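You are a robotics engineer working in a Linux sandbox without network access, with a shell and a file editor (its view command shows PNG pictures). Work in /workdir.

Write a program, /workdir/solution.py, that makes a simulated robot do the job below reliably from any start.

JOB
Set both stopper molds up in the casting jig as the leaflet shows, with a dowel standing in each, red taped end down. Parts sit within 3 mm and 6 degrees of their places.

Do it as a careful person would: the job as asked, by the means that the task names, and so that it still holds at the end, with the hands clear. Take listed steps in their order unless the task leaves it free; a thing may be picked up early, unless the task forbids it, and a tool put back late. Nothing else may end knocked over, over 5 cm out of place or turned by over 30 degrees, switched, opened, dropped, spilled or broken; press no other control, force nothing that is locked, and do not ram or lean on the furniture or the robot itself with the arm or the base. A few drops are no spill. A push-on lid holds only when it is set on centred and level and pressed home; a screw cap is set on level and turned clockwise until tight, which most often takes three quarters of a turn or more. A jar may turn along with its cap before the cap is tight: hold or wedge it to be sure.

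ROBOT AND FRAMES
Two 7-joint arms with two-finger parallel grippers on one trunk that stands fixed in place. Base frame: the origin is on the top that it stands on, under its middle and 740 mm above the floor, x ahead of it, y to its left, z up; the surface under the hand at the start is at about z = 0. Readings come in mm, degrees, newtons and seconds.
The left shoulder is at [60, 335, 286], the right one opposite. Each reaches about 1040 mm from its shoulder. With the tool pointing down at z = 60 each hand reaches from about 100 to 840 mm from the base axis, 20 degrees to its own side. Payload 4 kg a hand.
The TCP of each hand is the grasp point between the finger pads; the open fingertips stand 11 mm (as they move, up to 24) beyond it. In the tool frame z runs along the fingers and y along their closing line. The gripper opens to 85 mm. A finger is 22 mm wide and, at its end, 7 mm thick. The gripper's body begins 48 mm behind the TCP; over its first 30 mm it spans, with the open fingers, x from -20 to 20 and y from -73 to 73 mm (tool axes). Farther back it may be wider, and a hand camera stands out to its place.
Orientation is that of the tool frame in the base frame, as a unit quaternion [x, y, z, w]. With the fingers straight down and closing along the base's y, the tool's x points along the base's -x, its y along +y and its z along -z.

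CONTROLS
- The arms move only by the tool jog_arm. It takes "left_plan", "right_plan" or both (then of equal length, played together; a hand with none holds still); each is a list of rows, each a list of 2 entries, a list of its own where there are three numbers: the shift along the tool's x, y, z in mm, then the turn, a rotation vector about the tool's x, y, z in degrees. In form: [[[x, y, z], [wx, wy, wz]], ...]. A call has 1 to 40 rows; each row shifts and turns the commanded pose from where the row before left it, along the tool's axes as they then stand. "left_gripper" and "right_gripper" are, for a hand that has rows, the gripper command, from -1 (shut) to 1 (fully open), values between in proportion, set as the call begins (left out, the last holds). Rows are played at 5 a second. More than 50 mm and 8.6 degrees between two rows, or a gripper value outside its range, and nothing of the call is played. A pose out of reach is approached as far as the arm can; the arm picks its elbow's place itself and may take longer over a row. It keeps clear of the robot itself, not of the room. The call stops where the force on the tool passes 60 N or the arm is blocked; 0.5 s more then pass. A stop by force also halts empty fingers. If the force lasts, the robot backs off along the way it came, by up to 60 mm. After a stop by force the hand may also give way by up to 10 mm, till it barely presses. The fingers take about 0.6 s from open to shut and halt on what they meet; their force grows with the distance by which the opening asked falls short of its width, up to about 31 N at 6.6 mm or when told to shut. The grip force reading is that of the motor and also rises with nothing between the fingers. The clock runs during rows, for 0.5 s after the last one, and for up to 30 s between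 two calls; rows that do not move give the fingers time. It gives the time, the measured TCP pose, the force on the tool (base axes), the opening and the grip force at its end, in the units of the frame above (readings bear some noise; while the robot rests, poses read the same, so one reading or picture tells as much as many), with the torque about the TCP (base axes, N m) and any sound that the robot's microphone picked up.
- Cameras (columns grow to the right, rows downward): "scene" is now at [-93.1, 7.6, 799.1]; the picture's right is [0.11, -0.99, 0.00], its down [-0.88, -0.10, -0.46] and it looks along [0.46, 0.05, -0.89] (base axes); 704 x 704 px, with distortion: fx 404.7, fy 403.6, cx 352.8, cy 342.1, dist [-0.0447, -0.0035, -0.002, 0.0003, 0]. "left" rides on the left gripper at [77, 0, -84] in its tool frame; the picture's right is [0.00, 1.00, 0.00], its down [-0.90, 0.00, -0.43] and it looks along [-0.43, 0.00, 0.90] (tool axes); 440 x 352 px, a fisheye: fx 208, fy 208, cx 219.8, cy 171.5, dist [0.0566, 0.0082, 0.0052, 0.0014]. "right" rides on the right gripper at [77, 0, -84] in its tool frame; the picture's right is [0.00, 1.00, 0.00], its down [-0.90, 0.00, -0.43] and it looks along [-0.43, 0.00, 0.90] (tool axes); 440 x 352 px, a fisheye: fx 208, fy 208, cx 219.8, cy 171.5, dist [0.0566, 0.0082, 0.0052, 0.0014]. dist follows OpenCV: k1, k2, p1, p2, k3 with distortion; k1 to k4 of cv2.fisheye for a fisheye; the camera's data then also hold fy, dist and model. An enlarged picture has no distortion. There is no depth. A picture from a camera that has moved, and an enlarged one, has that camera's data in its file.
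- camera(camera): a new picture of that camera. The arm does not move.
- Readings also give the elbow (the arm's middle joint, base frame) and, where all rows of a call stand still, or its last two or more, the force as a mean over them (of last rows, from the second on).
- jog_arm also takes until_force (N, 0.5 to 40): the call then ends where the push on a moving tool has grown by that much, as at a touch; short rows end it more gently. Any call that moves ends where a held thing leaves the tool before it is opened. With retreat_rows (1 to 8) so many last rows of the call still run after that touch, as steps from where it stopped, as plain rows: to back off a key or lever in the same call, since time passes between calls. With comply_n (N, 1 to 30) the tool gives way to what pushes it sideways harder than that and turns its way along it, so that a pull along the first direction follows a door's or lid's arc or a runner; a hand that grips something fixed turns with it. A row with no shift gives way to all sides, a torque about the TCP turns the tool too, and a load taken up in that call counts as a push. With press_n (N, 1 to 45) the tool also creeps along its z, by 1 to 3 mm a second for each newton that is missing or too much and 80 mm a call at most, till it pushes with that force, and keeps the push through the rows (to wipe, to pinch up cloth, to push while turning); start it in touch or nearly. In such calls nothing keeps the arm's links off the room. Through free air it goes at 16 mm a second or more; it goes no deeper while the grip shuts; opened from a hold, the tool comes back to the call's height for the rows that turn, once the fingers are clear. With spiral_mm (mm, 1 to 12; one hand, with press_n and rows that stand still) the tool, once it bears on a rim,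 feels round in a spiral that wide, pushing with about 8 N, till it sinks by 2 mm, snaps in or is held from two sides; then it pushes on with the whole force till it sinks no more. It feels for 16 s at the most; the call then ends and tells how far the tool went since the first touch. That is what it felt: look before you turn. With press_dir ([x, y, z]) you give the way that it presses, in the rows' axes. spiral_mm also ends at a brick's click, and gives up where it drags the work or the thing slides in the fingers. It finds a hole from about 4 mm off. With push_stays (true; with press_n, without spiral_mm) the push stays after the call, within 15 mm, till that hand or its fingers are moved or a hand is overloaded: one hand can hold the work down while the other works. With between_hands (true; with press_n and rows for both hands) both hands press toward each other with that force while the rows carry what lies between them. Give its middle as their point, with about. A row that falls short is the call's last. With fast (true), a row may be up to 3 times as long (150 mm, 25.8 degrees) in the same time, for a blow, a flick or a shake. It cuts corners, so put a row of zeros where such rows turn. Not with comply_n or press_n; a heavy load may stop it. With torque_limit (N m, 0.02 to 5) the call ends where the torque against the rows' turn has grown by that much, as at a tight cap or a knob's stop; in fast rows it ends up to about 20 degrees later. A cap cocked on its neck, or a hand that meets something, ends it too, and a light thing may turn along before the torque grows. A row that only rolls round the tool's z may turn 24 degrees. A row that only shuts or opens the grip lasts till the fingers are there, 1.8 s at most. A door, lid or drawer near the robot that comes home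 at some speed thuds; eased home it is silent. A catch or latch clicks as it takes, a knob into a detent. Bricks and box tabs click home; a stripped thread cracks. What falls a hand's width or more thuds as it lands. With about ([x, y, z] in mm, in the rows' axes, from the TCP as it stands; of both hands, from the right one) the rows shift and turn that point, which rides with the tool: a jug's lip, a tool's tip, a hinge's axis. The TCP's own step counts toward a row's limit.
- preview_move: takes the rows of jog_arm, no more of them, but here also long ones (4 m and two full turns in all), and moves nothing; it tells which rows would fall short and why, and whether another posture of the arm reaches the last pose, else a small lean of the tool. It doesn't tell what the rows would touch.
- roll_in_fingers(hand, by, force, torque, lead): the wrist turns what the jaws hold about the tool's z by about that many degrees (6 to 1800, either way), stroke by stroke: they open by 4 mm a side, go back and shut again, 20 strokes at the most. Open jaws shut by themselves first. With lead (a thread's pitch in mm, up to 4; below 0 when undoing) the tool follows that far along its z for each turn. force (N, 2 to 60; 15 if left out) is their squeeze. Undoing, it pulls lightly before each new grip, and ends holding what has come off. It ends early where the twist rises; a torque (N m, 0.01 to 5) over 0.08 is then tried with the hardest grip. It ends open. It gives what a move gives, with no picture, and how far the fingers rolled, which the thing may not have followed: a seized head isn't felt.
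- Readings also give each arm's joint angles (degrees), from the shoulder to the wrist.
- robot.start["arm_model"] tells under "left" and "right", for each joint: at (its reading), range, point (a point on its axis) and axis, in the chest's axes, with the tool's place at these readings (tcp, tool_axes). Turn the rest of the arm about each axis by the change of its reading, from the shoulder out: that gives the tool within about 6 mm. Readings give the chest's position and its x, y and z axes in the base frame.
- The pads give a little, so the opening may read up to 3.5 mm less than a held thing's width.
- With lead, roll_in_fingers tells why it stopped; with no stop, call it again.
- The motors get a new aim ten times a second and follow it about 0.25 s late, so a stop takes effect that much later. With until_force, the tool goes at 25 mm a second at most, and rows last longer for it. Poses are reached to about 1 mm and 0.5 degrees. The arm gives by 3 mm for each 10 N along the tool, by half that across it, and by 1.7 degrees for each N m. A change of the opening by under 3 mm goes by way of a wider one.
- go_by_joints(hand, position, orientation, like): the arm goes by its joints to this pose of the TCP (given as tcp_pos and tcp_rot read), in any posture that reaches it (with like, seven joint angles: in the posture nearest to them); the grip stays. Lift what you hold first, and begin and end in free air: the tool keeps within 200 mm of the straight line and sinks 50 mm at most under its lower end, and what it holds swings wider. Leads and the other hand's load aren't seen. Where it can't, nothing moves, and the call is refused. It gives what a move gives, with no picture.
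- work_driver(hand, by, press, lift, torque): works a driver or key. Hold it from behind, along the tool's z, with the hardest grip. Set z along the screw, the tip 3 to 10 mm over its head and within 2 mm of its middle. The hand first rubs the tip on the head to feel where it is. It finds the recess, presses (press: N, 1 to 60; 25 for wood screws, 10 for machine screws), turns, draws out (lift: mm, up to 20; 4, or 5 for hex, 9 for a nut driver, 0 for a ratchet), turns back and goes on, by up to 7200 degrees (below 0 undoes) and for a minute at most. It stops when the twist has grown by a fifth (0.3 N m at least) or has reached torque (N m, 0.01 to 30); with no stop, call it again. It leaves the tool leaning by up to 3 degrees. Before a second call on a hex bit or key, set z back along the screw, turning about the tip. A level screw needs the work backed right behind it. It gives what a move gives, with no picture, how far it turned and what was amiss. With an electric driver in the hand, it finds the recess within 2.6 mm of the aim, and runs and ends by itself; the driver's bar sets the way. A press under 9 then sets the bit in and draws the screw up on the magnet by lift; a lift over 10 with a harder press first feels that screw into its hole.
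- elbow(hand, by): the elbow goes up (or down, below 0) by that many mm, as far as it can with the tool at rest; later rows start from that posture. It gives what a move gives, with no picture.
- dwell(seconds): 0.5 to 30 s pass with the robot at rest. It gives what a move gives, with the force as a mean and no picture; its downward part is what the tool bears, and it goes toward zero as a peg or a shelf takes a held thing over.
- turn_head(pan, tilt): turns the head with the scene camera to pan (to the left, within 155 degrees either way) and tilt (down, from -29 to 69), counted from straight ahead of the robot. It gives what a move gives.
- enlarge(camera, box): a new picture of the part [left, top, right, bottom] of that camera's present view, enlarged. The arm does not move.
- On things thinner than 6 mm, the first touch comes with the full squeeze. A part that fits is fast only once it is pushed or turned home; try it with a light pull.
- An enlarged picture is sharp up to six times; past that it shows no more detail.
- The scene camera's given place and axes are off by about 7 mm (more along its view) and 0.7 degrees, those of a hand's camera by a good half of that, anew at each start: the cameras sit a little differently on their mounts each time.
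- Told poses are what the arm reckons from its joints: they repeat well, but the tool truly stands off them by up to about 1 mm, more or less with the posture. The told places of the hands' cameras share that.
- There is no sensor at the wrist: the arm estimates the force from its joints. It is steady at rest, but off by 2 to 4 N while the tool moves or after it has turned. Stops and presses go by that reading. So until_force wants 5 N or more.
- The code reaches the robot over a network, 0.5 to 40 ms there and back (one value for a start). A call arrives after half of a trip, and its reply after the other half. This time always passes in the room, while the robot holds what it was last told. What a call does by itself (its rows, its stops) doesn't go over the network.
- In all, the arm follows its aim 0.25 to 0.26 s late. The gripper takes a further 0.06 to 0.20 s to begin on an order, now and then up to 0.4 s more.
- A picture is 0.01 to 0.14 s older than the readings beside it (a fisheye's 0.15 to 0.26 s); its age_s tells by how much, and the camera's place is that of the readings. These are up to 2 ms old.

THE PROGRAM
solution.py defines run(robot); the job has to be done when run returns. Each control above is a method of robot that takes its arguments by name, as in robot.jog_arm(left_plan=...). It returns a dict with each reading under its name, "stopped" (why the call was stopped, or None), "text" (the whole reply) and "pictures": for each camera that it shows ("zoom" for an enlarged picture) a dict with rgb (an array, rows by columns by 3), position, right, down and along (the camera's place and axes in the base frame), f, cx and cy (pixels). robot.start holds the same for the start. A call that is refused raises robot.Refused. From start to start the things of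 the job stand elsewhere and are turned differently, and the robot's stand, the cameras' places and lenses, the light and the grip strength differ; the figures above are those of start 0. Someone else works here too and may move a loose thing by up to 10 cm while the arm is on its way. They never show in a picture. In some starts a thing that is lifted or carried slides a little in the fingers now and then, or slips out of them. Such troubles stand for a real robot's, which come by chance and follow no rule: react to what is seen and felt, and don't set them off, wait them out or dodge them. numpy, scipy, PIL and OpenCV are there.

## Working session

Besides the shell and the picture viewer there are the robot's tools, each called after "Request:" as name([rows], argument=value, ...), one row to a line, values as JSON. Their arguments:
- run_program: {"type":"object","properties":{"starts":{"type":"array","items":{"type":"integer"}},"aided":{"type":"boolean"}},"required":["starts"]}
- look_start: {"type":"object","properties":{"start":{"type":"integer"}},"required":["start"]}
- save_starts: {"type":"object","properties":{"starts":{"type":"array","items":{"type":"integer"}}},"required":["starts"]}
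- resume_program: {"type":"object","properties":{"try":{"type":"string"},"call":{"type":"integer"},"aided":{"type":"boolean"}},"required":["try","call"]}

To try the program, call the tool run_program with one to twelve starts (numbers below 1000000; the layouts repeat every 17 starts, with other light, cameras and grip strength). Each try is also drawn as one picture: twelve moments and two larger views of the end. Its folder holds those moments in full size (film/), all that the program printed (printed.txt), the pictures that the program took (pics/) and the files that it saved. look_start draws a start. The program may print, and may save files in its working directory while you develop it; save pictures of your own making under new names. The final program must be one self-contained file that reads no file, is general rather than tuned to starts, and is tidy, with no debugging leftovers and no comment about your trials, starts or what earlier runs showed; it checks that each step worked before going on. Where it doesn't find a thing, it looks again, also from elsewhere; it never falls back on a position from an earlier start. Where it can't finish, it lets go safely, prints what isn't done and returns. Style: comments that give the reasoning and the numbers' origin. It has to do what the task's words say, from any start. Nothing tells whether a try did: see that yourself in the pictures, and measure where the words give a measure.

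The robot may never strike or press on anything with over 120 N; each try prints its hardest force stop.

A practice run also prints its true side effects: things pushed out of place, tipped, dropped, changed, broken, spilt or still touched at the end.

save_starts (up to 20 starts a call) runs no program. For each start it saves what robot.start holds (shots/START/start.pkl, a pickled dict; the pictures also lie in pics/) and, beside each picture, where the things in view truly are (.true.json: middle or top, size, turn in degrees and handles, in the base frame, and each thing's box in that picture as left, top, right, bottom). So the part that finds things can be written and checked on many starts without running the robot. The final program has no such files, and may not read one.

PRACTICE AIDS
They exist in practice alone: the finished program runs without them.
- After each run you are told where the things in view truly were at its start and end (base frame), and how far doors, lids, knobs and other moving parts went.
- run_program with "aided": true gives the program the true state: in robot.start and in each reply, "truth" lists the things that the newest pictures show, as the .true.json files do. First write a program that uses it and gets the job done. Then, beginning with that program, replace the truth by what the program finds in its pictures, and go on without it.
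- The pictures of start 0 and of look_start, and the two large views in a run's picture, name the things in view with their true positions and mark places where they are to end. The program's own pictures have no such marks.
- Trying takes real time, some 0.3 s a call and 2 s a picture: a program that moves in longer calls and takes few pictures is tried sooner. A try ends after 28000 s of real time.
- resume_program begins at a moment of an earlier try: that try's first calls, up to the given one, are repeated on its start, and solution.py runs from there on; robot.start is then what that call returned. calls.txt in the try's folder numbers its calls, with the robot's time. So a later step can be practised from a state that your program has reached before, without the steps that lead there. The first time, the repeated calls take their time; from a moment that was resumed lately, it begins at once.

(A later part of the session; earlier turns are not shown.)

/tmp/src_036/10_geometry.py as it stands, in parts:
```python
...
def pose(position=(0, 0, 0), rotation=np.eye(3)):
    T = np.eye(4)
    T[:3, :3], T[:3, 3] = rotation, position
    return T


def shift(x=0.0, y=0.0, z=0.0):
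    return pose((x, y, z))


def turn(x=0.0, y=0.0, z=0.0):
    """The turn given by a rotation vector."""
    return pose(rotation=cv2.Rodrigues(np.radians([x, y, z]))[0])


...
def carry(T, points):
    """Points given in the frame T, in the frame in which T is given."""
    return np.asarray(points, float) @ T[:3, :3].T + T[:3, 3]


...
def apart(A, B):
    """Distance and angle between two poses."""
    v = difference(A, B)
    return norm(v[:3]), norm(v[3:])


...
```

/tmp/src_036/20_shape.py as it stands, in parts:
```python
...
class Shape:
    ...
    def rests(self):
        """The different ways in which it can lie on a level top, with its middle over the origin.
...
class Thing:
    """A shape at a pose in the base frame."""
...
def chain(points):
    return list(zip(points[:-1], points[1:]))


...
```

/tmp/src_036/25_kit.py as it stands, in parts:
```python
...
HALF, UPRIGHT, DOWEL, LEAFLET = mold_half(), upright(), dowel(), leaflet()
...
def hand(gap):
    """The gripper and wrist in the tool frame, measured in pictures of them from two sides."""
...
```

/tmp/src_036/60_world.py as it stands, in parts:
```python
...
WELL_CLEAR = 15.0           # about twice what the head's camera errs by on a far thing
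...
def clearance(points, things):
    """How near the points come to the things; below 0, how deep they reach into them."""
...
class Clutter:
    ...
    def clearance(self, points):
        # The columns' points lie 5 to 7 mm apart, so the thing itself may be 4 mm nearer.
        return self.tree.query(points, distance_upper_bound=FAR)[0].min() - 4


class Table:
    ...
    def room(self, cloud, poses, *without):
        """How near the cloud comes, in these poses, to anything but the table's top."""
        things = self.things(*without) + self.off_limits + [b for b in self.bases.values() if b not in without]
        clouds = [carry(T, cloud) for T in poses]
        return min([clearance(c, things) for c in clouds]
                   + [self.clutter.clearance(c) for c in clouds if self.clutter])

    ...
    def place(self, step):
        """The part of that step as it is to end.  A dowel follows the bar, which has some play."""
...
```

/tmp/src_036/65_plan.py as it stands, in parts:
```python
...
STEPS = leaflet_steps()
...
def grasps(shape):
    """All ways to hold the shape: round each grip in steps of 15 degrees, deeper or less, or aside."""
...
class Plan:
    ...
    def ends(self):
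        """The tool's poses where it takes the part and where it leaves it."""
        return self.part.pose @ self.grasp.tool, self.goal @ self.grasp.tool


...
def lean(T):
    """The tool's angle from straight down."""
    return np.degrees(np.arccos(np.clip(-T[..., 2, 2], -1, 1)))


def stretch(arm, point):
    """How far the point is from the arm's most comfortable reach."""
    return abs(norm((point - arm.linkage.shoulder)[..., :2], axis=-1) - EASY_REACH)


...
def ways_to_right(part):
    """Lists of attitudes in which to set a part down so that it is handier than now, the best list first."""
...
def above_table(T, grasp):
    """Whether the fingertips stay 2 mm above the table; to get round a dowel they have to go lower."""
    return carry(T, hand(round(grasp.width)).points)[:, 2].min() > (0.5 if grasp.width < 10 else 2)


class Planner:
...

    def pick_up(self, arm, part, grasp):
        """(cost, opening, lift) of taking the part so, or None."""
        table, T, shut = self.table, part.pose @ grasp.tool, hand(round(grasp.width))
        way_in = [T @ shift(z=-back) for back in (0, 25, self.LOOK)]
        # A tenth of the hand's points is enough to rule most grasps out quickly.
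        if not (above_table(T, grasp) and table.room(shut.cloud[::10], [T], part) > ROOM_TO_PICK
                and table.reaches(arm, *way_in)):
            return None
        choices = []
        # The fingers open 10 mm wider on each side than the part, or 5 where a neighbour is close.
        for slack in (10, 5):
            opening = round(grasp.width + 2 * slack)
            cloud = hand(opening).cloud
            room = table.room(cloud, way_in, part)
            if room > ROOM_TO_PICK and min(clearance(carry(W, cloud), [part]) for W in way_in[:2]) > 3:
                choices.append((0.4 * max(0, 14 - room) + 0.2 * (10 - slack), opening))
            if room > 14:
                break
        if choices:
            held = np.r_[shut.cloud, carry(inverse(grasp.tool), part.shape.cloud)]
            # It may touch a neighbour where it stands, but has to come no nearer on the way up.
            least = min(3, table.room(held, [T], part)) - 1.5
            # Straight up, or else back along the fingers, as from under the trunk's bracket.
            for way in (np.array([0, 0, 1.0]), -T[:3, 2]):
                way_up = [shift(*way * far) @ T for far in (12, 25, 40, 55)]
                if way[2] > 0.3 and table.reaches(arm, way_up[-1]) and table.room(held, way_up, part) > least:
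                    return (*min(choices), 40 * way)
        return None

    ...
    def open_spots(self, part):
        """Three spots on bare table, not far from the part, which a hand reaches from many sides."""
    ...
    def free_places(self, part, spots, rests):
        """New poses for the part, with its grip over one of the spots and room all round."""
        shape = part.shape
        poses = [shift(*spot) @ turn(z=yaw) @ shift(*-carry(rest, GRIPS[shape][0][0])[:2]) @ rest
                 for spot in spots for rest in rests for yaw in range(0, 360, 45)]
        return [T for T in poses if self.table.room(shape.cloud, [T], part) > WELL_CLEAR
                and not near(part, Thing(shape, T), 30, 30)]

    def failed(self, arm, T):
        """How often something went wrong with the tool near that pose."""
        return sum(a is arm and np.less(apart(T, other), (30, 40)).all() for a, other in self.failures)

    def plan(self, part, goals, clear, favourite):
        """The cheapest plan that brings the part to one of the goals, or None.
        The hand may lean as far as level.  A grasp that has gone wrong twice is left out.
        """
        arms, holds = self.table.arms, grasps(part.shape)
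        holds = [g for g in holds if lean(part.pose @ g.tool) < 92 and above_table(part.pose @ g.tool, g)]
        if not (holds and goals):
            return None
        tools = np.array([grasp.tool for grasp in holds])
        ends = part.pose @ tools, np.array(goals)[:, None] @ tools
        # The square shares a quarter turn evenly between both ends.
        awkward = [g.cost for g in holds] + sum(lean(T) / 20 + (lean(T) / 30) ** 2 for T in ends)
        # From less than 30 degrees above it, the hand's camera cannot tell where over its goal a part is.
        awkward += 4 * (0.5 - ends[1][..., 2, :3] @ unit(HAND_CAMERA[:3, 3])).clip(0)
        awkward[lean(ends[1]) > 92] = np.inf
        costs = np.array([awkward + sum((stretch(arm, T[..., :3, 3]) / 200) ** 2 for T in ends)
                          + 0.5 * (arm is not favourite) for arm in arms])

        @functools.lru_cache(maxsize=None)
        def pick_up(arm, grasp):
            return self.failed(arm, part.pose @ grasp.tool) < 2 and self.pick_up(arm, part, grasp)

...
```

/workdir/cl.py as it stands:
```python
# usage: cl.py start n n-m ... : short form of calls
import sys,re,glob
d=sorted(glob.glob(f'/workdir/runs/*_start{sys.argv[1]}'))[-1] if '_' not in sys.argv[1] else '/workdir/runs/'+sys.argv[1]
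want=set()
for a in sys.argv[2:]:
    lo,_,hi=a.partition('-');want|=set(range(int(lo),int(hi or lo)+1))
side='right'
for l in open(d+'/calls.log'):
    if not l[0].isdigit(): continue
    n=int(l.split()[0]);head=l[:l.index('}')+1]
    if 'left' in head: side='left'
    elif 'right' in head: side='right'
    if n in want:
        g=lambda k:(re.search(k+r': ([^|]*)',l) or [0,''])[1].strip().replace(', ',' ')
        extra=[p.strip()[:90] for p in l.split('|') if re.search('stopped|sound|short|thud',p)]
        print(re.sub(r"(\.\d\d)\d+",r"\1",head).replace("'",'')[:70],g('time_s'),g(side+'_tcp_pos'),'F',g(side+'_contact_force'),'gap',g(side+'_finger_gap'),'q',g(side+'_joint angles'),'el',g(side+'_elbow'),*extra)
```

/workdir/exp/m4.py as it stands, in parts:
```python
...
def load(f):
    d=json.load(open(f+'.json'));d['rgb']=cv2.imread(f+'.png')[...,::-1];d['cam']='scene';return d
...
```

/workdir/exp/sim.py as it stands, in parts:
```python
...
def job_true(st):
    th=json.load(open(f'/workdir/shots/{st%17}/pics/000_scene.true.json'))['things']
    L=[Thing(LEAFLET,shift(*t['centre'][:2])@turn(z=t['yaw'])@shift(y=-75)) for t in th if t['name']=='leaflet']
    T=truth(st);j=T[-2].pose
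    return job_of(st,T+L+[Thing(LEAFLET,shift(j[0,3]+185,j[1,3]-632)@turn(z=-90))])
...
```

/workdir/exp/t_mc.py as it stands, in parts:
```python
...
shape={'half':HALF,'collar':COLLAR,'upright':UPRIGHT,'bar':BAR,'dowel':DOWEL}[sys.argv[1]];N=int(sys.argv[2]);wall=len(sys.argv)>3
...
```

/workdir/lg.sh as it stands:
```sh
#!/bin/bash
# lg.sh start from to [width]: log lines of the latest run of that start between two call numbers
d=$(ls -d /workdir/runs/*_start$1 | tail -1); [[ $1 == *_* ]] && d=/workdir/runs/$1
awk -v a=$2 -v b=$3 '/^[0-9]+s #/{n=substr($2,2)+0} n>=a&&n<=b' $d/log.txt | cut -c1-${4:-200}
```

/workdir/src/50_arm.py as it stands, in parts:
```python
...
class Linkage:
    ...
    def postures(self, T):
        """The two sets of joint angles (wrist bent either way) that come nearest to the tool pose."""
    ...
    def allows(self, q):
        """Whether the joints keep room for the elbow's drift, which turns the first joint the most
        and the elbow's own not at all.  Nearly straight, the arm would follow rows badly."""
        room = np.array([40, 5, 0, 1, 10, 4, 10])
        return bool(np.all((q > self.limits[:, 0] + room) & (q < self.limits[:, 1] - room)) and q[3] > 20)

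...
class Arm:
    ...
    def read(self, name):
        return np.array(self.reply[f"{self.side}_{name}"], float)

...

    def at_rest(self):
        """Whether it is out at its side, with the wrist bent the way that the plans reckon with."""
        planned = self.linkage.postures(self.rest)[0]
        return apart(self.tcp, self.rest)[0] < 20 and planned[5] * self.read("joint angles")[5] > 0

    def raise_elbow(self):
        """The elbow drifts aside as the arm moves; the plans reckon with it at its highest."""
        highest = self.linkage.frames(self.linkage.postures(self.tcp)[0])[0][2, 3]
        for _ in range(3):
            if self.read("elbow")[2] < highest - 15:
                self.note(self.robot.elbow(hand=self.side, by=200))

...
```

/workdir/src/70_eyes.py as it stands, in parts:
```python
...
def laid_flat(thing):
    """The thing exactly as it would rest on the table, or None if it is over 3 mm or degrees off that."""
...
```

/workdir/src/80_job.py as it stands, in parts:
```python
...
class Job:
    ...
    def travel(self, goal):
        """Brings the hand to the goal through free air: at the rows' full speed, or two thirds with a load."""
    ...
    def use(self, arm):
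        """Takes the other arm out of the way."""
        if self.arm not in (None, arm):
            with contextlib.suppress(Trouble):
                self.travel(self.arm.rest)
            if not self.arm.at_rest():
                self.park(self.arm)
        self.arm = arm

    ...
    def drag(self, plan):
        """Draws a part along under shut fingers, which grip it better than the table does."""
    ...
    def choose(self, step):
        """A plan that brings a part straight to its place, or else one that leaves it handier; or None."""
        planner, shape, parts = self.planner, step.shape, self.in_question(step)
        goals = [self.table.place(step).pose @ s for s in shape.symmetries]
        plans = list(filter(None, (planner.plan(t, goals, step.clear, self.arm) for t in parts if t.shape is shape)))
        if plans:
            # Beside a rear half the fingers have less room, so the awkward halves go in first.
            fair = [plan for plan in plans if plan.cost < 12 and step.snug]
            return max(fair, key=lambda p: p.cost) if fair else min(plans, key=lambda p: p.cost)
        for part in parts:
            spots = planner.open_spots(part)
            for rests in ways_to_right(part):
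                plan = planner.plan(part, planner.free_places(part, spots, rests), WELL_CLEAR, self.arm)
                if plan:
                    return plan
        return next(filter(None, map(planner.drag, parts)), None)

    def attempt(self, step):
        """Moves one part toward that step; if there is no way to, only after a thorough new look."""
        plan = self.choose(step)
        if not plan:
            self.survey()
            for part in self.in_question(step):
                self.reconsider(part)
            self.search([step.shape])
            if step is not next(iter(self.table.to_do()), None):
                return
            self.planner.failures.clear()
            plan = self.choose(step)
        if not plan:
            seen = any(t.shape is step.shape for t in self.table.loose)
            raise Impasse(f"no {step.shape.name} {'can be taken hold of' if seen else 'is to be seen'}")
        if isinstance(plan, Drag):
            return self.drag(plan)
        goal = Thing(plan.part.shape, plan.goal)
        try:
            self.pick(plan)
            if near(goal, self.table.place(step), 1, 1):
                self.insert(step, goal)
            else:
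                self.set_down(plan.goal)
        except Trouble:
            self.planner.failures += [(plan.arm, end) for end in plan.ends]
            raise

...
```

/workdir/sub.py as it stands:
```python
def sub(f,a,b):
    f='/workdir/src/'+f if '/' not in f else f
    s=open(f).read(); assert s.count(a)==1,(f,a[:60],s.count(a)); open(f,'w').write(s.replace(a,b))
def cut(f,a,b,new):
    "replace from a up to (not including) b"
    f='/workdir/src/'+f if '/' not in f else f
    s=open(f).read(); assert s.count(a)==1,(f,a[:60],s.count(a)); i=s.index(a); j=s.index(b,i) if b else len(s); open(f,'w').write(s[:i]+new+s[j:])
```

View /workdir/runs/041_start56/film.png

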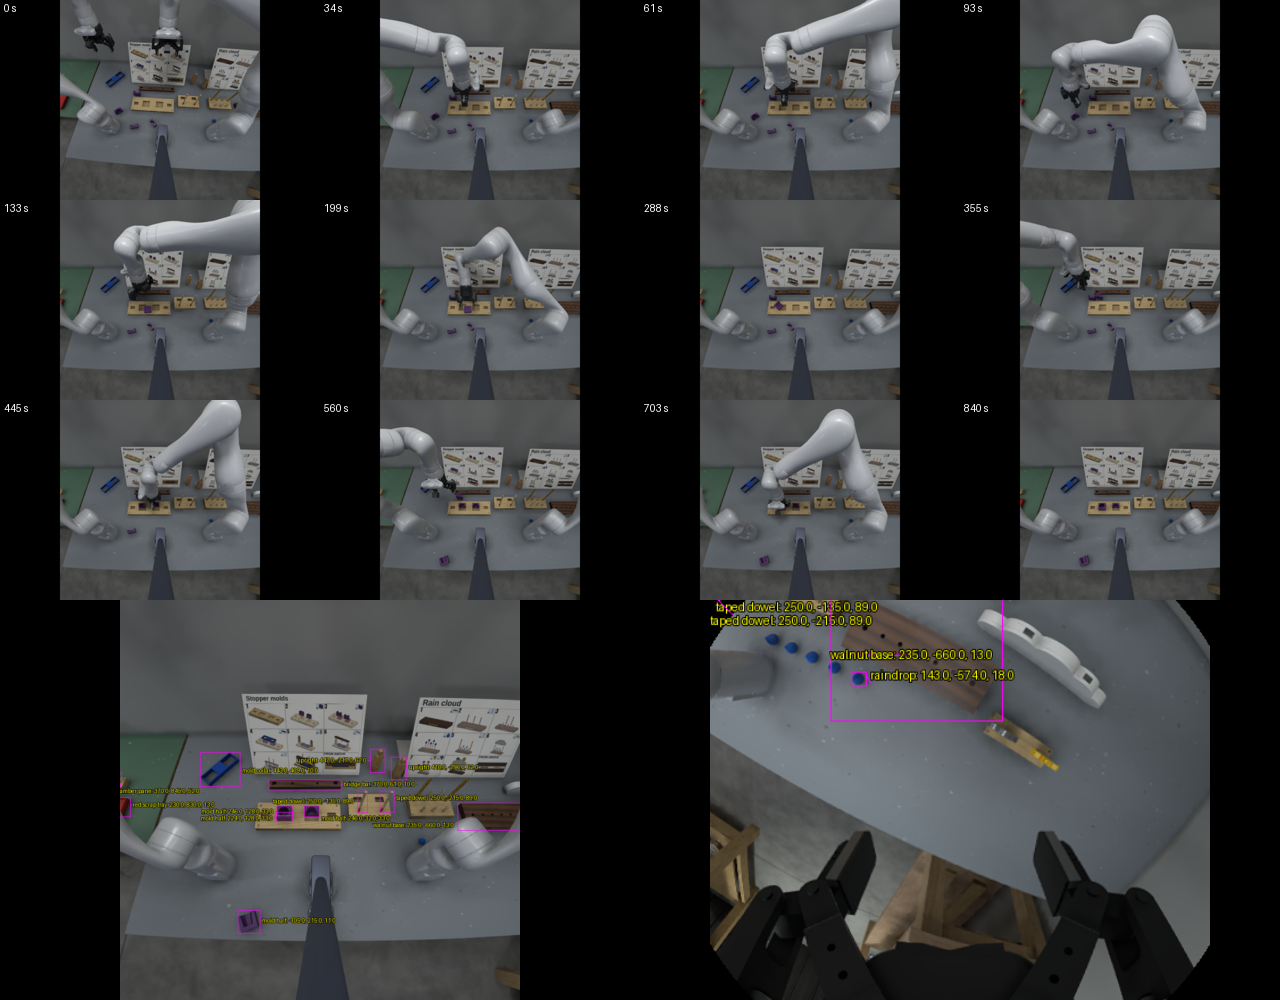

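```bash
cd /workdir && ./lg.sh 63 270 420 190 | grep -v "confirm\|placed\|! attempt" | head -60; python cl.py 63 292-298 | cut -c1-330; cat exp/t_mc.py
```

```text
379s #274 > attempt left rear mold half
379s #274 choose -> Plan(right <mold half [249.0 298.1 23.6] yaw 180.0 up [0 -0 1]> tcp [249.0 301.1 42.4] lean 0/0 cam -90/180 w 50 gc 0.0 open 70 cost 2.5) (0.3)
379s #274 > travel T([249.4 300.9 182.4] cam -90 lean 0)
379s #275 preview right hand would fall short: row 10, 11, 12, 13, 14, 15 (row 10: joint 1 at its end (1 is at the shoulder); short by 9.0 mm and 1.0 degrees; another posture of the arm reac
379s #276 preview right hand would fall short: row 10, 11, 12, 13, 14, 15 (row 10: joint 1 at its end (1 is at the shoulder); short by 5.0 mm and 0.0 degrees; another posture of the arm reac
379s #277 preview right hand would fall short: row 11, 12, 13, 14, 15, 16 (row 11: joint 1 at its end (1 is at the shoulder); short by 11.0 mm and 1.0 degrees; another posture of the arm rea
379s #278 preview right hand would fall short: row 10, 11, 12, 13, 14, 15 (row 10: joint 1 at its end (1 is at the shoulder); short by 5.0 mm and 0.0 degrees; another posture of the arm reac
392s #297 preview right hand would fall short: row 1 (row 1: joint 1 at its end (1 is at the shoulder); short by 8.0 mm and 1.0 degrees; another posture of the arm reaches the last pose)
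392s #297 ! travel Trouble('the arm cannot follow its way')
392s #297 > attempt left rear mold half
392s #297 choose -> Plan(right <mold half [249.0 298.1 23.6] yaw 180.0 up [0 -0 1]> tcp [249.0 301.1 42.4] lean 0/0 cam 90/-0 w 50 gc 0.0 open 70 cost 4.0) (0.3)
392s #297 > travel T([249.4 300.9 182.4] cam 90 lean 0)
392s #298 preview right hand would fall short: row 2, 3, 4, 5, 6 (row 2: joint 1 at its end (1 is at the shoulder); short by 83.0 mm and 26.0 degrees; another posture of the arm reaches the 
392s #299 preview right hand would fall short: row 2, 3, 4, 5, 6 (row 2: joint 1 at its end (1 is at the shoulder); short by 84.0 mm and 26.0 degrees; another posture of the arm reaches the 
392s #300 preview right hand would fall short: row 3, 4, 5, 6, 7 (row 3: joint 1 at its end (1 is at the shoulder); short by 88.0 mm and 28.0 degrees; another posture of the arm reaches the 
392s #301 preview right hand would fall short: row 2, 3, 4, 5, 6 (row 2: joint 1 at its end (1 is at the shoulder); short by 87.0 mm and 25.0 degrees; another posture of the arm reaches the 
397s #307 preview right hand would fall short: row 1 (row 1: joint 1 at its end (1 is at the shoulder); short by 83.0 mm and 26.0 degrees; another posture of the arm reaches the last pose)
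397s #307 ! travel Trouble('the arm cannot follow its way')
397s #307 > attempt left rear mold half
397s #307 choose -> Plan(right <mold half [249.0 298.1 23.6] yaw 180.0 up [0 -0 1]> tcp [249.0 301.1 42.4] lean 0/0 cam -90/180 w 50 gc 0.0 open 70 cost 4.0) (0.4)
397s #307 > travel T([249.4 300.9 182.4] cam -90 lean 0)
399s #311 preview right hand would fall short: row 1, 2, 3, 4, 5, 6, 7 (row 1: joint 1 at its end (1 is at the shoulder); short by 51.0 mm and 10.0 degrees; another posture of the arm reache
399s #312 preview right hand would fall short: row 1, 2, 3, 4, 5, 6, 7 (row 1: joint 1 at its end (1 is at the shoulder); short by 53.0 mm and 10.0 degrees; another posture of the arm reache
399s #313 preview right hand would fall short: row 2, 3, 4, 5, 6, 7, 8 (row 2: joint 1 at its end (1 is at the shoulder); short by 61.0 mm and 11.0 degrees; another posture of the arm reache
399s #314 preview right hand would fall short: row 1, 2, 3, 4, 5, 6, 7 (row 1: joint 1 at its end (1 is at the shoulder); short by 54.0 mm and 10.0 degrees; another posture of the arm reache
399s #315 preview right hand would fall short: row 1 (row 1: joint 1 at its end (1 is at the shoulder); short by 51.0 mm and 10.0 degrees; another posture of the arm reaches the last pose)
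399s #315 ! travel Trouble('the arm cannot follow its way')
399s #315 > attempt left rear mold half
399s #315 choose -> Plan(right <mold half [249.0 298.1 23.6] yaw 180.0 up [0 -0 1]> tcp [249.0 301.1 42.4] lean 0/0 cam 90/-0 w 50 gc 0.0 open 70 cost 6.0) (0.8)
399s #315 > travel T([249.4 300.9 182.4] cam 90 lean 0)
403s #319 preview right hand would fall short: row 1, 2, 3, 4, 5 (row 1: joint 1 at its end (1 is at the shoulder); short by 83.0 mm and 26.0 degrees; another posture of the arm reaches the 
403s #320 preview right hand would fall short: row 1, 2, 3, 4, 5 (row 1: joint 1 at its end (1 is at the shoulder); short by 85.0 mm and 26.0 degrees; another posture of the arm reaches the 
403s #321 preview right hand would fall short: row 2, 3, 4, 5, 6 (row 2: joint 1 at its end (1 is at the shoulder); short by 91.0 mm and 28.0 degrees; another posture of the arm reaches the 
403s #322 preview right hand would fall short: row 1, 2, 3, 4, 5 (row 1: joint 1 at its end (1 is at the shoulder); short by 88.0 mm and 26.0 degrees; another posture of the arm reaches the 
403s #323 preview right hand would fall short: row 1 (row 1: joint 1 at its end (1 is at the shoulder); short by 83.0 mm and 26.0 degrees; another posture of the arm reaches the last pose)
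403s #323 ! travel Trouble('the arm cannot follow its way')
403s #323 > attempt left rear mold half
403s #323 choose -> Plan(right <mold half [249.0 298.1 23.6] yaw 180.0 up [0 -0 1]> tcp [230.0 298.1 45.4] lean 0/0 cam -0/-90 w 22 gc 4.0 open 42 cost 6.0) (0.4)
403s #323 > travel T([230.4 297.9 185.4] cam -0 lean 0)
406s #327 preview right hand would fall short: row 1, 2, 3, 4 (row 1: joint 1 at its end (1 is at the shoulder); short by 115.0 mm and 6.0 degrees; another posture of the arm reaches the las
406s #328 preview right hand would fall short: row 1, 2, 3, 4 (row 1: joint 1 at its end (1 is at the shoulder); short by 116.0 mm and 6.0 degrees; another posture of the arm reaches the las
406s #329 preview right hand would fall short: row 2, 3, 4, 5 (row 2: joint 1 at its end (1 is at the shoulder); short by 124.0 mm and 7.0 degrees; another posture of the arm reaches the las
406s #330 preview right hand would fall short: row 1, 2, 3, 4 (row 1: joint 1 at its end (1 is at the shoulder); short by 123.0 mm and 6.0 degrees; another posture of the arm reaches the las
406s #331 preview right hand would fall short: row 1 (row 1: joint 1 at its end (1 is at the shoulder); short by 115.0 mm and 6.0 degrees; another posture of the arm reaches the last pose)
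406s #331 ! travel Trouble('the arm cannot follow its way')
406s #331 > attempt left rear mold half
406s #331 choose -> Plan(right <mold half [249.0 298.1 23.6] yaw 180.0 up [0 -0 1]> tcp [268.0 298.1 45.3] lean 0/0 cam -0/-90 w 22 gc 4.0 open 42 cost 6.0) (0.5)
406s #331 > travel T([268.4 297.9 185.3] cam -0 lean 0)
410s #335 preview right hand would fall short: row 1, 2, 3 (row 1: joint 1 at its end (1 is at the shoulder); short by 167.0 mm and 10.0 degrees; another posture of the arm reaches the last 
410s #336 preview right hand would fall short: row 1, 2, 3 (row 1: joint 1 at its end (1 is at the shoulder); short by 171.0 mm and 10.0 degrees; another posture of the arm reaches the last 
410s #337 preview right hand would fall short: row 2, 3, 4 (row 2: joint 1 at its end (1 is at the shoulder); short by 177.0 mm and 11.0 degrees; another posture of the arm reaches the last 
410s #338 preview right hand would fall short: row 1, 2, 3 (row 1: joint 1 at its end (1 is at the shoulder); short by 181.0 mm and 10.0 degrees; another posture of the arm reaches the last 
410s #339 preview right hand would fall short: row 1 (row 1: joint 1 at its end (1 is at the shoulder); short by 167.0 mm and 10.0 degrees; another posture of the arm reaches the last pose)
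410s #339 ! travel Trouble('the arm cannot follow its way')
410s #339 > attempt left rear mold half
410s #339 choose -> Plan(right <mold half [249.0 298.1 23.6] yaw 180.0 up [0 -0 1]> tcp [268.0 298.1 45.3] lean 0/0 cam 180/90 w 22 gc 4.0 open 42 cost 6.0) (0.5)
410s #339 > travel T([268.4 297.9 185.3] cam 180 lean 0)
413s #343 preview right hand would fall short: row 1, 2, 3, 4, 5, 6, 7, 8, 9, 10 (row 1: joint 1 at its end (1 is at the shoulder); short by 32.0 mm and 18.0 degrees; another posture of the 
413s #344 preview right hand would fall short: row 1, 2, 3, 4, 5, 6, 7, 8, 9, 10 (row 1: joint 1 at its end (1 is at the shoulder); short by 32.0 mm and 18.0 degrees; another posture of the 
413s #345 preview right hand would fall short: row 2, 3, 4, 5, 6, 7, 8, 9, 10, 11 (row 2: joint 1 at its end (1 is at the shoulder); short by 39.0 mm and 23.0 degrees; another posture of the
292 jog_arm {right_plan: 3, right_gripper: 0.64} 389.9 [461.2 -355.5 386.4] F [3.6 -0.4 2.7] gap 70.0 q [144.0 -13.8 141.0 79.3 8.8 90.0 -32.1] el [148.2 -373.0 695.1]
293 preview_move {right_plan: 1}   F  gap  q  el 
294 jog_arm {right_plan: 3, right_gripper: 0.64} 391.0 [460.9 -253.8 386.1] F [1.7 -0.2 3.9] gap 70.0 q [155.5 -15.7 135.5 78.3 11.1 90.6 -57.8] el [166.1 -361.0 692.1]
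295 preview_move {right_plan: 1}   F  gap  q  el 
296 jog_arm {right_plan: 3, right_gripper: 0.64} 392.1 [461.3 -152.3 385.6] F [2.2 -1.1 2.4] gap 70.0 q [166.2 -23.6 123.4 72.7 19.7 93.7 -86.6] el [222.1 -354.0 673.9]
297 preview_move {right_plan: 1}   F  gap  q  el  297 preview_move {'right_plan': 1} right hand would fall short: row 1 (row 1: joint 1 at i
298 preview_move {right_plan: 6}   F  gap  q  el  298 preview_move {'right_plan': 6} right hand would fall short: row 2, 3, 4, 5, 6 (row 2: 
# Monte Carlo: can a dropped part be planned for?  usage: t_mc.py shape n [wall]
exec(open('/workdir/exp/sim.py').read())
shape={'half':HALF,'collar':COLLAR,'upright':UPRIGHT,'bar':BAR,'dowel':DOWEL}[sys.argv[1]];N=int(sys.argv[2]);wall=len(sys.argv)>3
rng=np.random.default_rng(1);res=collections.Counter()
def mc_case(i):
    st=int(rng.integers(17));job=job_true(st);t=job.table
    step=rng.choice([s for s in STEPS if s.shape is shape])
    for s in STEPS[:STEPS.index(step)]:
        p=next(x for x in t.loose if x.shape is s.shape);t.loose.remove(p);t.placed[s]=t.place(s)
    part=next(x for x in t.loose if x.shape is shape);m=part.middle
    while 1:
        xy=m[:2]+rng.normal(size=2)*90
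        part.pose=shift(*xy)@turn(z=rng.random()*360)@shape.rests[rng.integers(len(shape.rests)) if shape is not DOWEL else 0]
        if t.room(shape.cloud,[part.pose],part)>0.5 and -60<xy[0] and abs(xy[1])<470: break
    if wall:   # slide and turn it until it lies along something
        d=unit(np.r_[rng.normal(size=2),0]);m0=part.middle
        for k in range(500):
            n=part.moved(np.r_[d*rng.random()*2+np.r_[rng.normal(size=2)*.3,0],0,0,rng.normal()*1.5])
            if t.room(shape.cloud,[n.pose],part)>0.3 and norm(n.middle-m0)<200 and n.middle[0]>-60 and abs(n.middle[1])<470: part.pose=n.pose
    return st,job,step,part
for i in range(N):
    st,job,step,part=mc_case(i);t=job.table;d0=_fmt(part);seq=[];t0=time.time()
    for k in range(6):
        if shape is DOWEL and abs(part.pose[2,2])<.9: part.pose=laid_flat(part).pose
        p=job.planner.plan(part,[t.place(step).pose@s for s in shape.symmetries],step.clear,None)
        if p: seq.append('ok');info=_fmt(p);break
        spots=job.planner.open_spots(part)
        p=next(filter(None,(job.planner.plan(part,job.planner.free_places(part,spots,r),15,None) for r in ways_to_right(part))),None)
        if p: part.pose=p.goal;seq.append('set');part.pose=(laid_flat(part) or Thing(shape,shift(*part.middle[:2])@turn(z=heading(part.pose[:3,0]))@shape.rests[0])).pose;continue
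        d=job.planner.drag(part)
        if d: part.pose=shift(*d.way)@part.pose;seq.append('drag');continue
        seq.append('NO');break
    res[' '.join(seq)]+=1
    if seq[-1]!='ok': print(i,st,step.name,d0,seq,'room %.0f'%t.room(shape.cloud,[part.pose],part),'jig',_fmt(t.jig.middle),'%.0fs'%(time.time()-t0),flush=True)
    elif i<4: print('  ',seq,info,'%.0fs'%(time.time()-t0),flush=True)
print(dict(res))
```

```bash
cd /workdir && python cl.py 63 225-292 | grep "jog_arm\|elbow\|go_by" | sed -E 's/F \[[^]]*\]//; s/_gripper: [^}]*//' | cut -c1-170; python - <<'EOF'
import pickle
s=pickle.load(open('/workdir/shots/0/start.pkl','rb'));print(s['arm_model']['left']['range'],s['arm_model']['right']['range'])
EOF
```

```text
226 jog_arm {right_plan: 3, right} 341.1 [322.0 93.9 114.2]  gap 50.0 q [43.7 40.2 16.3 112.5 -76.5 57.3 -14.0] el [261.3 -146.0 606.1]
228 jog_arm {right_plan: 3, right} 342.2 [322.3 126.0 117.6]  gap 50.0 q [46.4 39.9 14.5 112.1 -81.4 52.9 4.4] el [251.1 -138.0 607.9]
230 jog_arm {right_plan: 3, right} 343.3 [319.9 156.4 119.4]  gap 50.0 q [48.7 39.8 12.0 111.3 -85.8 48.2 22.6] el [243.0 -131.1 607.9]
232 jog_arm {right_plan: 3, right} 344.5 [314.5 182.9 122.4]  gap 50.0 q [51.2 39.7 10.2 111.1 -90.8 43.9 41.0] el [233.0 -124.0 609.0]
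234 jog_arm {right_plan: 3, right} 345.6 [307.1 207.6 124.7]  gap 50.0 q [55.6 39.5 10.7 110.5 -95.5 40.3 59.1] el [216.1 -112.0 609.9]
236 jog_arm {right_plan: 3, right} 346.7 [296.3 229.9 125.6]  gap 50.0 q [59.6 39.7 10.8 110.4 -101.7 37.3 78.7] el [201.0 -99.9 609.0]
238 jog_arm {right_plan: 3, right} 348.0 [283.5 249.2 126.7]  gap 50.0 q [64.6 39.7 12.3 109.8 -105.8 34.3 95.5] el [180.9 -89.0 608.9]
240 jog_arm {right_plan: 3, right} 349.1 [269.1 265.6 126.5]  gap 50.0 q [69.9 39.9 14.9 109.3 -109.3 32.5 112.0] el [158.0 -77.1 607.0]
242 jog_arm {right_plan: 3, right} 350.2 [250.3 279.4 126.0]  gap 50.0 q [76.5 40.3 18.6 109.2 -113.3 31.0 128.3] el [130.1 -64.8 606.0]
244 jog_arm {right_plan: 2, right} 351.9 [250.1 280.3 81.1]  gap 50.0 q [77.7 46.4 20.6 109.8 -122.5 35.6 136.3] el [131.1 -31.9 574.1]
248 jog_arm {right_plan: 7, right} 356.9 [249.2 279.5 50.4]  gap 50.0 q [78.7 50.7 21.8 110.0 -127.6 38.9 140.4] el [130.1 -9.9 550.0]
249 jog_arm {right_plan: 13, right} 359.1 [249.0 280.2 40.7]  gap 50.0 q [79.0 52.2 22.2 109.9 -129.1 40.0 141.4] el [130.1 -2.8 542.1] stopped in row 8 (right hand): the
250 jog_arm {right_plan: 1, right} 360.2 [249.2 279.9 40.4]  gap 60.1 q [78.9 52.0 22.0 109.6 -128.2 39.2 140.7] el [130.0 -4.0 543.1]
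251 jog_arm {right_plan: 8, right} 362.3 [249.1 230.1 90.4]  gap 60.1 q [77.6 42.8 23.7 118.3 -123.3 40.0 140.9] el [128.1 -49.9 592.9]
254 jog_arm {right_plan: 6, right} 364.6 [248.1 230.7 349.7]  gap 60.1 q [92.1 15.8 40.0 100.5 -56.6 40.3 69.6] el [63.1 -211.1 690.0]
256 jog_arm {right_plan: 5, right} 366.1 [414.4 131.9 351.0]  gap 60.1 q [75.3 18.1 46.2 95.6 -53.5 50.9 79.0] el [101.9 -200.9 683.9]
258 jog_arm {right_plan: 4, right} 368.1 [459.5 -21.6 351.1]  gap 60.1 q [72.8 8.5 54.4 103.1 -38.8 49.9 78.4] el [87.0 -268.1 701.0]
260 jog_arm {right_plan: 5, right} 369.6 [459.3 -215.8 348.9]  gap 60.1 q [68.4 -6.7 62.1 109.4 -16.1 51.4 74.2] el [52.0 -374.1 704.2]
262 jog_arm {right_plan: 5, right} 371.2 [459.4 -418.7 350.8]  gap 60.1 q [76.0 -9.0 95.4 101.8 -9.3 62.3 87.2] el [57.9 -391.1 702.0]
264 jog_arm {right_plan: 4, right} 372.5 [459.7 -601.2 354.6]  gap 60.1 q [94.1 -24.6 116.8 82.4 12.5 73.3 78.6] el [87.0 -497.9 671.1]
265 elbow {hand: right, by: 200} 374.2 [459.8 -600.2 355.1]  gap 60.1 q [107.8 -18.0 141.8 82.2 -0.4 72.5 90.1] el [115.0 -445.0 687.2]
267 jog_arm {right_plan: 4, right} 376.2 [339.9 -731.6 363.8]  gap 60.1 q [96.8 -22.3 146.3 72.5 6.8 82.7 93.9] el [95.8 -484.0 676.1]
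269 jog_arm {right_plan: 5, right} 377.9 [150.1 -790.0 377.7]  gap 60.1 q [78.9 -23.4 148.2 67.5 11.7 92.3 101.9] el [45.1 -494.0 672.9]
271 jog_arm {right_plan: 1, right} 379.4 [149.7 -790.0 379.7]  gap 60.1 q [79.2 -23.5 148.2 67.0 12.3 92.9 101.7] el [46.0 -495.1 673.2]
280 jog_arm {right_plan: 2, right} 382.5 [238.2 -773.6 380.8]  gap 70.0 q [91.3 -24.7 149.0 64.9 12.8 93.5 82.3] el [81.0 -502.0 670.1]
282 jog_arm {right_plan: 2, right} 383.4 [323.1 -739.6 382.0]  gap 70.0 q [103.2 -26.1 149.6 62.4 13.2 94.7 63.0] el [118.0 -503.0 664.8]
284 jog_arm {right_plan: 2, right} 385.1 [400.9 -689.5 383.2]  gap 70.0 q [115.1 -27.3 150.7 60.1 13.1 95.6 44.0] el [155.9 -494.9 660.9]
286 jog_arm {right_plan: 2, right} 386.2 [460.9 -622.3 385.1]  gap 70.0 q [125.9 -27.4 151.3 59.6 12.8 96.0 25.3] el [185.9 -474.2 661.0]
288 jog_arm {right_plan: 2, right} 387.8 [461.6 -543.6 386.2]  gap 70.0 q [128.7 -21.3 147.5 69.0 11.4 92.8 8.3] el [167.0 -436.0 679.1]
290 jog_arm {right_plan: 2, right} 388.8 [460.9 -452.6 386.5]  gap 70.0 q [136.1 -15.8 146.7 76.0 8.8 90.7 -9.8] el [152.0 -394.9 691.9]
292 jog_arm {right_plan: 3, right} 389.9 [461.2 -355.5 386.4]  gap 70.0 q [144.0 -13.8 141.0 79.3 8.8 90.0 -32.1] el [148.2 -373.0 695.1]
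[[-175.0, 175.0], [-126.0, 126.0], [-175.0, 175.0], [2.0, 145.0], [-175.0, 175.0], [-117.0, 117.0], [-175.0, 175.0]] [[-175.0, 175.0], [-126.0, 126.0], [-175.0, 175.0], [2.0, 145.0], [-175.0, 175.0], [-117.0, 117.0], [-175.0, 175.0]]
```

```bash
cd /workdir && python - <<'EOF'
from sub import *
cut('src/50_arm.py','''    def at_rest(self):''','''    def raise_elbow(self):''','''    def contorted(self):
        """Whether the shoulder or the wrist has swung through straight, and is bent the other way than planned."""
        actual, planned = self.read("joint angles"), self.linkage.postures(self.tcp)[0]
        return abs(actual[2]) > 90 or actual[5] * planned[5] < 0

''')
sub('src/80_job.py','''        """Takes the other arm out of the way."""
        if self.arm not in (None, arm):
            with contextlib.suppress(Trouble):
                self.travel(self.arm.rest)
            if not self.arm.at_rest():
''','''        """Takes the other arm out of the way; or this one, if it needs the room to get its posture back."""
        if self.arm and (self.arm is not arm or self.arm.contorted()):
            with contextlib.suppress(Trouble):
                self.travel(self.arm.rest)
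            if apart(self.arm.tcp, self.arm.rest)[0] > 20 or self.arm.contorted():
''')
EOF
grep -n "at_rest" src/* exp/*.py; cat > /tmp/t4.py <<'EOF'
exec(open('/workdir/exp/sim.py').read())
rng=np.random.default_rng(1);shape=HALF
def outcome(x,y,rest,yaw):
    job=job_true(5);t=job.table;step=STEPS[3]
    for s in STEPS[:3]:
        p=next(x for x in t.loose if x.shape is s.shape);t.loose.remove(p);t.placed[s]=t.place(s)
    part=next(x for x in t.loose if x.shape is shape)
    part.pose=shift(x,y)@turn(z=yaw)@shape.rests[rest]
    if t.room(shape.cloud,[part.pose],part)<0.5: return '.'
    seq=''
    for k in range(6):
        p=job.planner.plan(part,[t.place(step).pose@s for s in shape.symmetries],step.clear,None)
        if p: return seq+'+'
        spots=job.planner.open_spots(part)
        p=next(filter(None,(job.planner.plan(part,job.planner.free_places(part,spots,r),15,None) for r in ways_to_right(part))),None)
        if p: part.pose=p.goal;seq+=p.arm.side[0];part.pose=laid_flat(part).pose;continue
        d=job.planner.drag(part)
        if d: part.pose=shift(*d.way)@part.pose;seq+='d';continue
        return seq+'X'
    return seq
for x in [(20,-60),(-20,-105)][int(sys.argv[1])]:
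    print(x,' '.join(f'{y}:{outcome(x,y,1,rng.random()*360)}' for y in (450,380,310,260,215,170,120)),flush=True)
EOF
OMP_NUM_THREADS=1 timeout 560 python /tmp/t4.py 0 > /tmp/o1.txt 2>&1 & OMP_NUM_THREADS=1 timeout 560 python /tmp/t4.py 1 > /tmp/o2.txt 2>&1; wait; cat /tmp/o1.txt /tmp/o2.txt
```

```text
20 450:lllrr+ 380:. 310:. 260:drr+ 215:dX 170:rr+ 120:rr+
-60 450:lllrr+ 380:lllrr+ 310:llr+ 260:dX 215:X 170:llr+ 120:lr+
-20 450:lllrr+ 380:dlllrr 310:. 260:dllr+ 215:rrrrrr 170:rr+ 120:rrr+
-105 450:lllrr+ 380:lllrr+ 310:X 260:X 215:X 170:X 120:r+
```

```bash
cd /workdir && sed -e 's/^for x in \[(20.*/for x,y,yaw in eval(sys.argv[1]):/' -e "s/^    print(x,' '.join.*/    print(x,y,outcome(x,y,1,yaw),flush=True)/" -e 's/if p: part.pose=p.goal;/if p: V and log(p,Thing(shape,p.goal));part.pose=p.goal;/' /tmp/t4.py > /tmp/t5.py && sed -i '2i V="v" in sys.argv\nif "wide" in sys.argv:\n    def _al(self,q):\n        room=np.array([20,5,0,1,10,4,10]);return bool(np.all((q > self.limits[:, 0] + room) \& (q < self.limits[:, 1] - room)) and q[3] > 20)\n    Linkage.allows=_al' /tmp/t5.py
Y=$(python -c "
import numpy as np;r=np.random.default_rng(1).random(7)*360;print(r[4],r[0])"); set -- $Y
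OMP_NUM_THREADS=1 timeout 560 python /tmp/t5.py "[(-20,215,$1),(-20,450,$2)]" v > /tmp/o1.txt 2>&1 & OMP_NUM_THREADS=1 timeout 560 python /tmp/t5.py "[(-105,215,112),(-105,310,20),(-105,260,70),(-105,170,200),(-60,215,300),(-60,260,10),(-140,230,40)]" wide > /tmp/o2.txt 2>&1; wait; cat /tmp/o1.txt /tmp/o2.txt | cut -c1-220
```

```text
Plan(right <mold half [-20.0 215.0 10.9] yaw 112.3 up [0 1 0]> tcp [-21.1 214.5 22.3] lean 60/60 cam 22/135 w 50 gc 3.7 open 70 cost 21.1) <mold half [217.8 332.2 10.9] yaw -135.0 up [0 1 0]>
Plan(right <mold half [217.8 332.2 10.9] yaw -135.0 up [0 1 0]> tcp [210.5 339.5 25.9] lean 15/15 cam -45/-90 w 50 gc 3.1 open 70 cost 9.7) <mold half [210.0 329.0 10.9] yaw 180.0 up [0 1 0]>
Plan(right <mold half [210.0 329.0 10.9] yaw 180.0 up [0 1 0]> tcp [210.0 339.3 25.9] lean 15/15 cam -90/-45 w 50 gc 3.1 open 70 cost 12.0) <mold half [217.8 332.2 10.9] yaw -135.0 up [0 1 0]>
Plan(right <mold half [217.8 332.2 10.9] yaw -135.0 up [0 1 0]> tcp [210.5 339.5 25.9] lean 15/15 cam -45/-90 w 50 gc 3.1 open 70 cost 9.7) <mold half [210.0 329.0 10.9] yaw 180.0 up [0 1 0]>
Plan(right <mold half [210.0 329.0 10.9] yaw 180.0 up [0 1 0]> tcp [210.0 339.3 25.9] lean 15/15 cam -90/-45 w 50 gc 3.1 open 70 cost 12.0) <mold half [217.8 332.2 10.9] yaw -135.0 up [0 1 0]>
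Plan(right <mold half [217.8 332.2 10.9] yaw -135.0 up [0 1 0]> tcp [210.5 339.5 25.9] lean 15/15 cam -45/-90 w 50 gc 3.1 open 70 cost 9.7) <mold half [210.0 329.0 10.9] yaw 180.0 up [0 1 0]>
-20 215 rrrrrr
Plan(left <mold half [-20.0 450.0 10.9] yaw -175.7 up [0 1 0]> tcp [-21.2 465.7 28.1] lean 30/30 cam 94/-0 w 50 gc 4.5 open 70 cost 12.9) <mold half [279.0 340.0 10.9] yaw 90.0 up [0 1 0]>
Plan(left <mold half [279.0 340.0 10.9] yaw 90.0 up [0 1 0]> tcp [290.7 340.0 25.9] lean 15/15 cam -0/-0 w 50 gc 3.1 open 70 cost 6.5) <mold half [359.0 340.0 10.9] yaw 90.0 up [0 1 0]>
Plan(left <mold half [359.0 340.0 10.9] yaw 90.0 up [0 1 0]> tcp [370.0 340.0 25.5] lean 0/0 cam -0/-90 w 50 gc 2.5 open 70 cost 3.6) <mold half [330.0 351.0 10.9] yaw 0.0 up [0 1 0]>
Plan(right <mold half [330.0 351.0 10.9] yaw 0.0 up [0 1 0]> tcp [330.0 335.2 28.1] lean 30/60 cam -90/135 w 50 gc 4.5 open 70 cost 19.3) <mold half [172.1 377.9 23.0] yaw -135.0 up [0 0 1]>
Plan(right <mold half [172.1 377.9 23.0] yaw -135.0 up [0 0 1]> tcp [174.2 375.8 40.5] lean 15/15 cam -45/-0 w 50 gc 0.7 open 70 cost 9.5) <mold half [173.0 300.0 23.0] yaw -90.0 up [0 0 1]>
-20 450 lllrr+
-105 215 llr+
-105 310 llr+
-105 260 r+
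-105 170 X
-60 215 r+
-60 260 dX
-140 230 X
```

```bash
cd /workdir && sed -i 's/room = np.array(\[40, 5, 0, 1, 10, 4, 10\])/room = np.array([20, 5, 0, 1, 10, 4, 10])/' src/50_arm.py && (OMP_NUM_THREADS=1 timeout 570 python exp/t_mc.py half 70 > /tmp/o1.txt 2>&1 & OMP_NUM_THREADS=1 timeout 570 python exp/t_mc.py upright 50 > /tmp/o2.txt 2>&1; wait); cat /tmp/o1.txt /tmp/o2.txt | grep -v "^  " | cut -c1-220
```

```text
20 12 right front mold half <mold half [387.7 114.5 10.9] yaw 137.3 up [0 -1 0]> ['set', 'set', 'set', 'set', 'set', 'set'] room 25 jig [285.0 30.0 12] 13s
47 1 left rear mold half <mold half [65.0 41.7 23.0] yaw -5.9 up [0 0 1]> ['NO'] room 4 jig [285.0 -20.0 12] 11s
59 16 left front mold half <mold half [184.0 201.1 23.0] yaw -103.9 up [0 0 -1]> ['set', 'set', 'set', 'set', 'set', 'set'] room 25 jig [335.0 -20.0 12] 7s
{'drag set set ok': 2, 'set ok': 23, 'ok': 19, 'set set set ok': 6, 'set set set set set ok': 1, 'set set ok': 14, 'set set set set set set': 2, 'drag ok': 1, 'drag set ok': 1, 'NO': 1}
11 14 left upright <upright [195.9 -227.2 62.0] yaw -83.3 up [0 0 -1]> ['NO'] room 25 jig [285.0 80.0 12] 4s
25 16 left upright <upright [184.7 -209.4 62.0] yaw -10.2 up [0 0 -1]> ['NO'] room 25 jig [335.0 -20.0 12] 6s
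{'ok': 26, 'drag set ok': 3, 'set ok': 16, 'set set ok': 3, 'NO': 2}
```

```bash
cd /workdir && python - <<'EOF'
from sub import *
f='src/65_plan.py'
sub(f,'''    def pick_up(self, arm, part, grasp):
        """(cost, opening, lift) of taking the part so, or None."""
        table, T, shut = self.table, part.pose @ grasp.tool, hand(round(grasp.width))
''','''    def pick_up(self, arm, part, grasp, elsewhere=None):
        """(cost, opening, lift) of taking the part so, from where it is or from some other pose; or None."""
        there = part if elsewhere is None else Thing(part.shape, elsewhere)
        table, T, shut = self.table, there.pose @ grasp.tool, hand(round(grasp.width))
''')
sub(f,"min(clearance(carry(W, cloud), [part]) for W","min(clearance(carry(W, cloud), [there]) for W")
sub(f,'''def stretch(arm, point):''','''def awkwardness(*tools):
    """The cost of leaning the tool so.  The square shares a quarter turn evenly between two poses."""
    return sum(lean(T) / 20 + (lean(T) / 30) ** 2 for T in tools)


def stretch(arm, point):''')
sub(f,'''        # The square shares a quarter turn evenly between both ends.
        awkward = [g.cost for g in holds] + sum(lean(T) / 20 + (lean(T) / 30) ** 2 for T in ends)
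''','''        awkward = [g.cost for g in holds] + awkwardness(*ends)
''')
sub(f,'''    def failed(self, arm, T):''','''    def handy(self, part, T):
        """Whether the part could be taken from that pose in one of the best grasps for setting it right way up."""
        holds = grasps(part.shape)
        tools = np.array([grasp.tool for grasp in holds])
        upright = max((part.shape.rests[0] @ s for s in part.shape.symmetries), key=lambda U: U[2, :3] @ T[2, :3])
        best = np.argsort([grasp.cost for grasp in holds] + awkwardness(T @ tools, upright @ tools))
        usable = (holds[k] for k in best if above_table(T @ tools[k], holds[k]))
        return any(self.pick_up(arm, part, g, T) for g in itertools.islice(usable, 4) for arm in self.table.arms)

    def set_anew(self, part, favourite):
        """A plan that leaves the part on bare table, handier than it is now; or None."""
        spots = self.open_spots(part)
        for rests in ways_to_right(part):
            goals = self.free_places(part, spots, rests)
            plan = (self.plan(part, [T for T in goals if self.handy(part, T)], WELL_CLEAR, favourite)
                    or self.plan(part, goals, WELL_CLEAR, favourite))
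            if plan:
                return plan
        return None

    def failed(self, arm, T):''')
cut('src/80_job.py','''        for part in parts:
            spots = planner.open_spots(part)''','''    def attempt(self, step):''','''        remedies = itertools.chain((planner.set_anew(t, self.arm) for t in parts), map(planner.drag, parts))
        return next(filter(None, remedies), None)

''')
for g in ('exp/t_mc.py','/tmp/t4.py','/tmp/t5.py'):
    s=open(g).read()
    s=s.replace("        spots=job.planner.open_spots(part)\n","").replace("p=next(filter(None,(job.planner.plan(part,job.planner.free_places(part,spots,r),15,None) for r in ways_to_right(part))),None)","p=job.planner.set_anew(part,None)")
    open(g,'w').write(s)
EOF
(OMP_NUM_THREADS=1 timeout 570 python exp/t_mc.py half 70 > /tmp/o1.txt 2>&1 & OMP_NUM_THREADS=1 timeout 570 python exp/t_mc.py upright 50 > /tmp/o2.txt 2>&1; wait); cat /tmp/o1.txt /tmp/o2.txt | grep -v "^  " | cut -c1-220
```

```text
9 5 right front mold half <mold half [135.9 180.6 24.9] yaw -41.2 up [1 0 0]> ['set', 'set', 'set', 'set', 'set', 'set'] room 25 jig [235.0 80.0 12] 29s
47 1 left rear mold half <mold half [65.0 41.7 23.0] yaw -5.9 up [0 0 1]> ['NO'] room 4 jig [285.0 -20.0 12] 15s
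{'drag set set ok': 2, 'set ok': 24, 'ok': 19, 'set set ok': 20, 'set set set set set set': 1, 'drag ok': 1, 'drag set ok': 1, 'NO': 1, 'set set set ok': 1}
11 14 left upright <upright [195.9 -227.2 62.0] yaw -83.3 up [0 0 -1]> ['NO'] room 25 jig [285.0 80.0 12] 8s
25 16 left upright <upright [184.7 -209.4 62.0] yaw -10.2 up [0 0 -1]> ['NO'] room 25 jig [335.0 -20.0 12] 12s
{'ok': 26, 'drag set ok': 3, 'set ok': 17, 'set set ok': 2, 'NO': 2}
```

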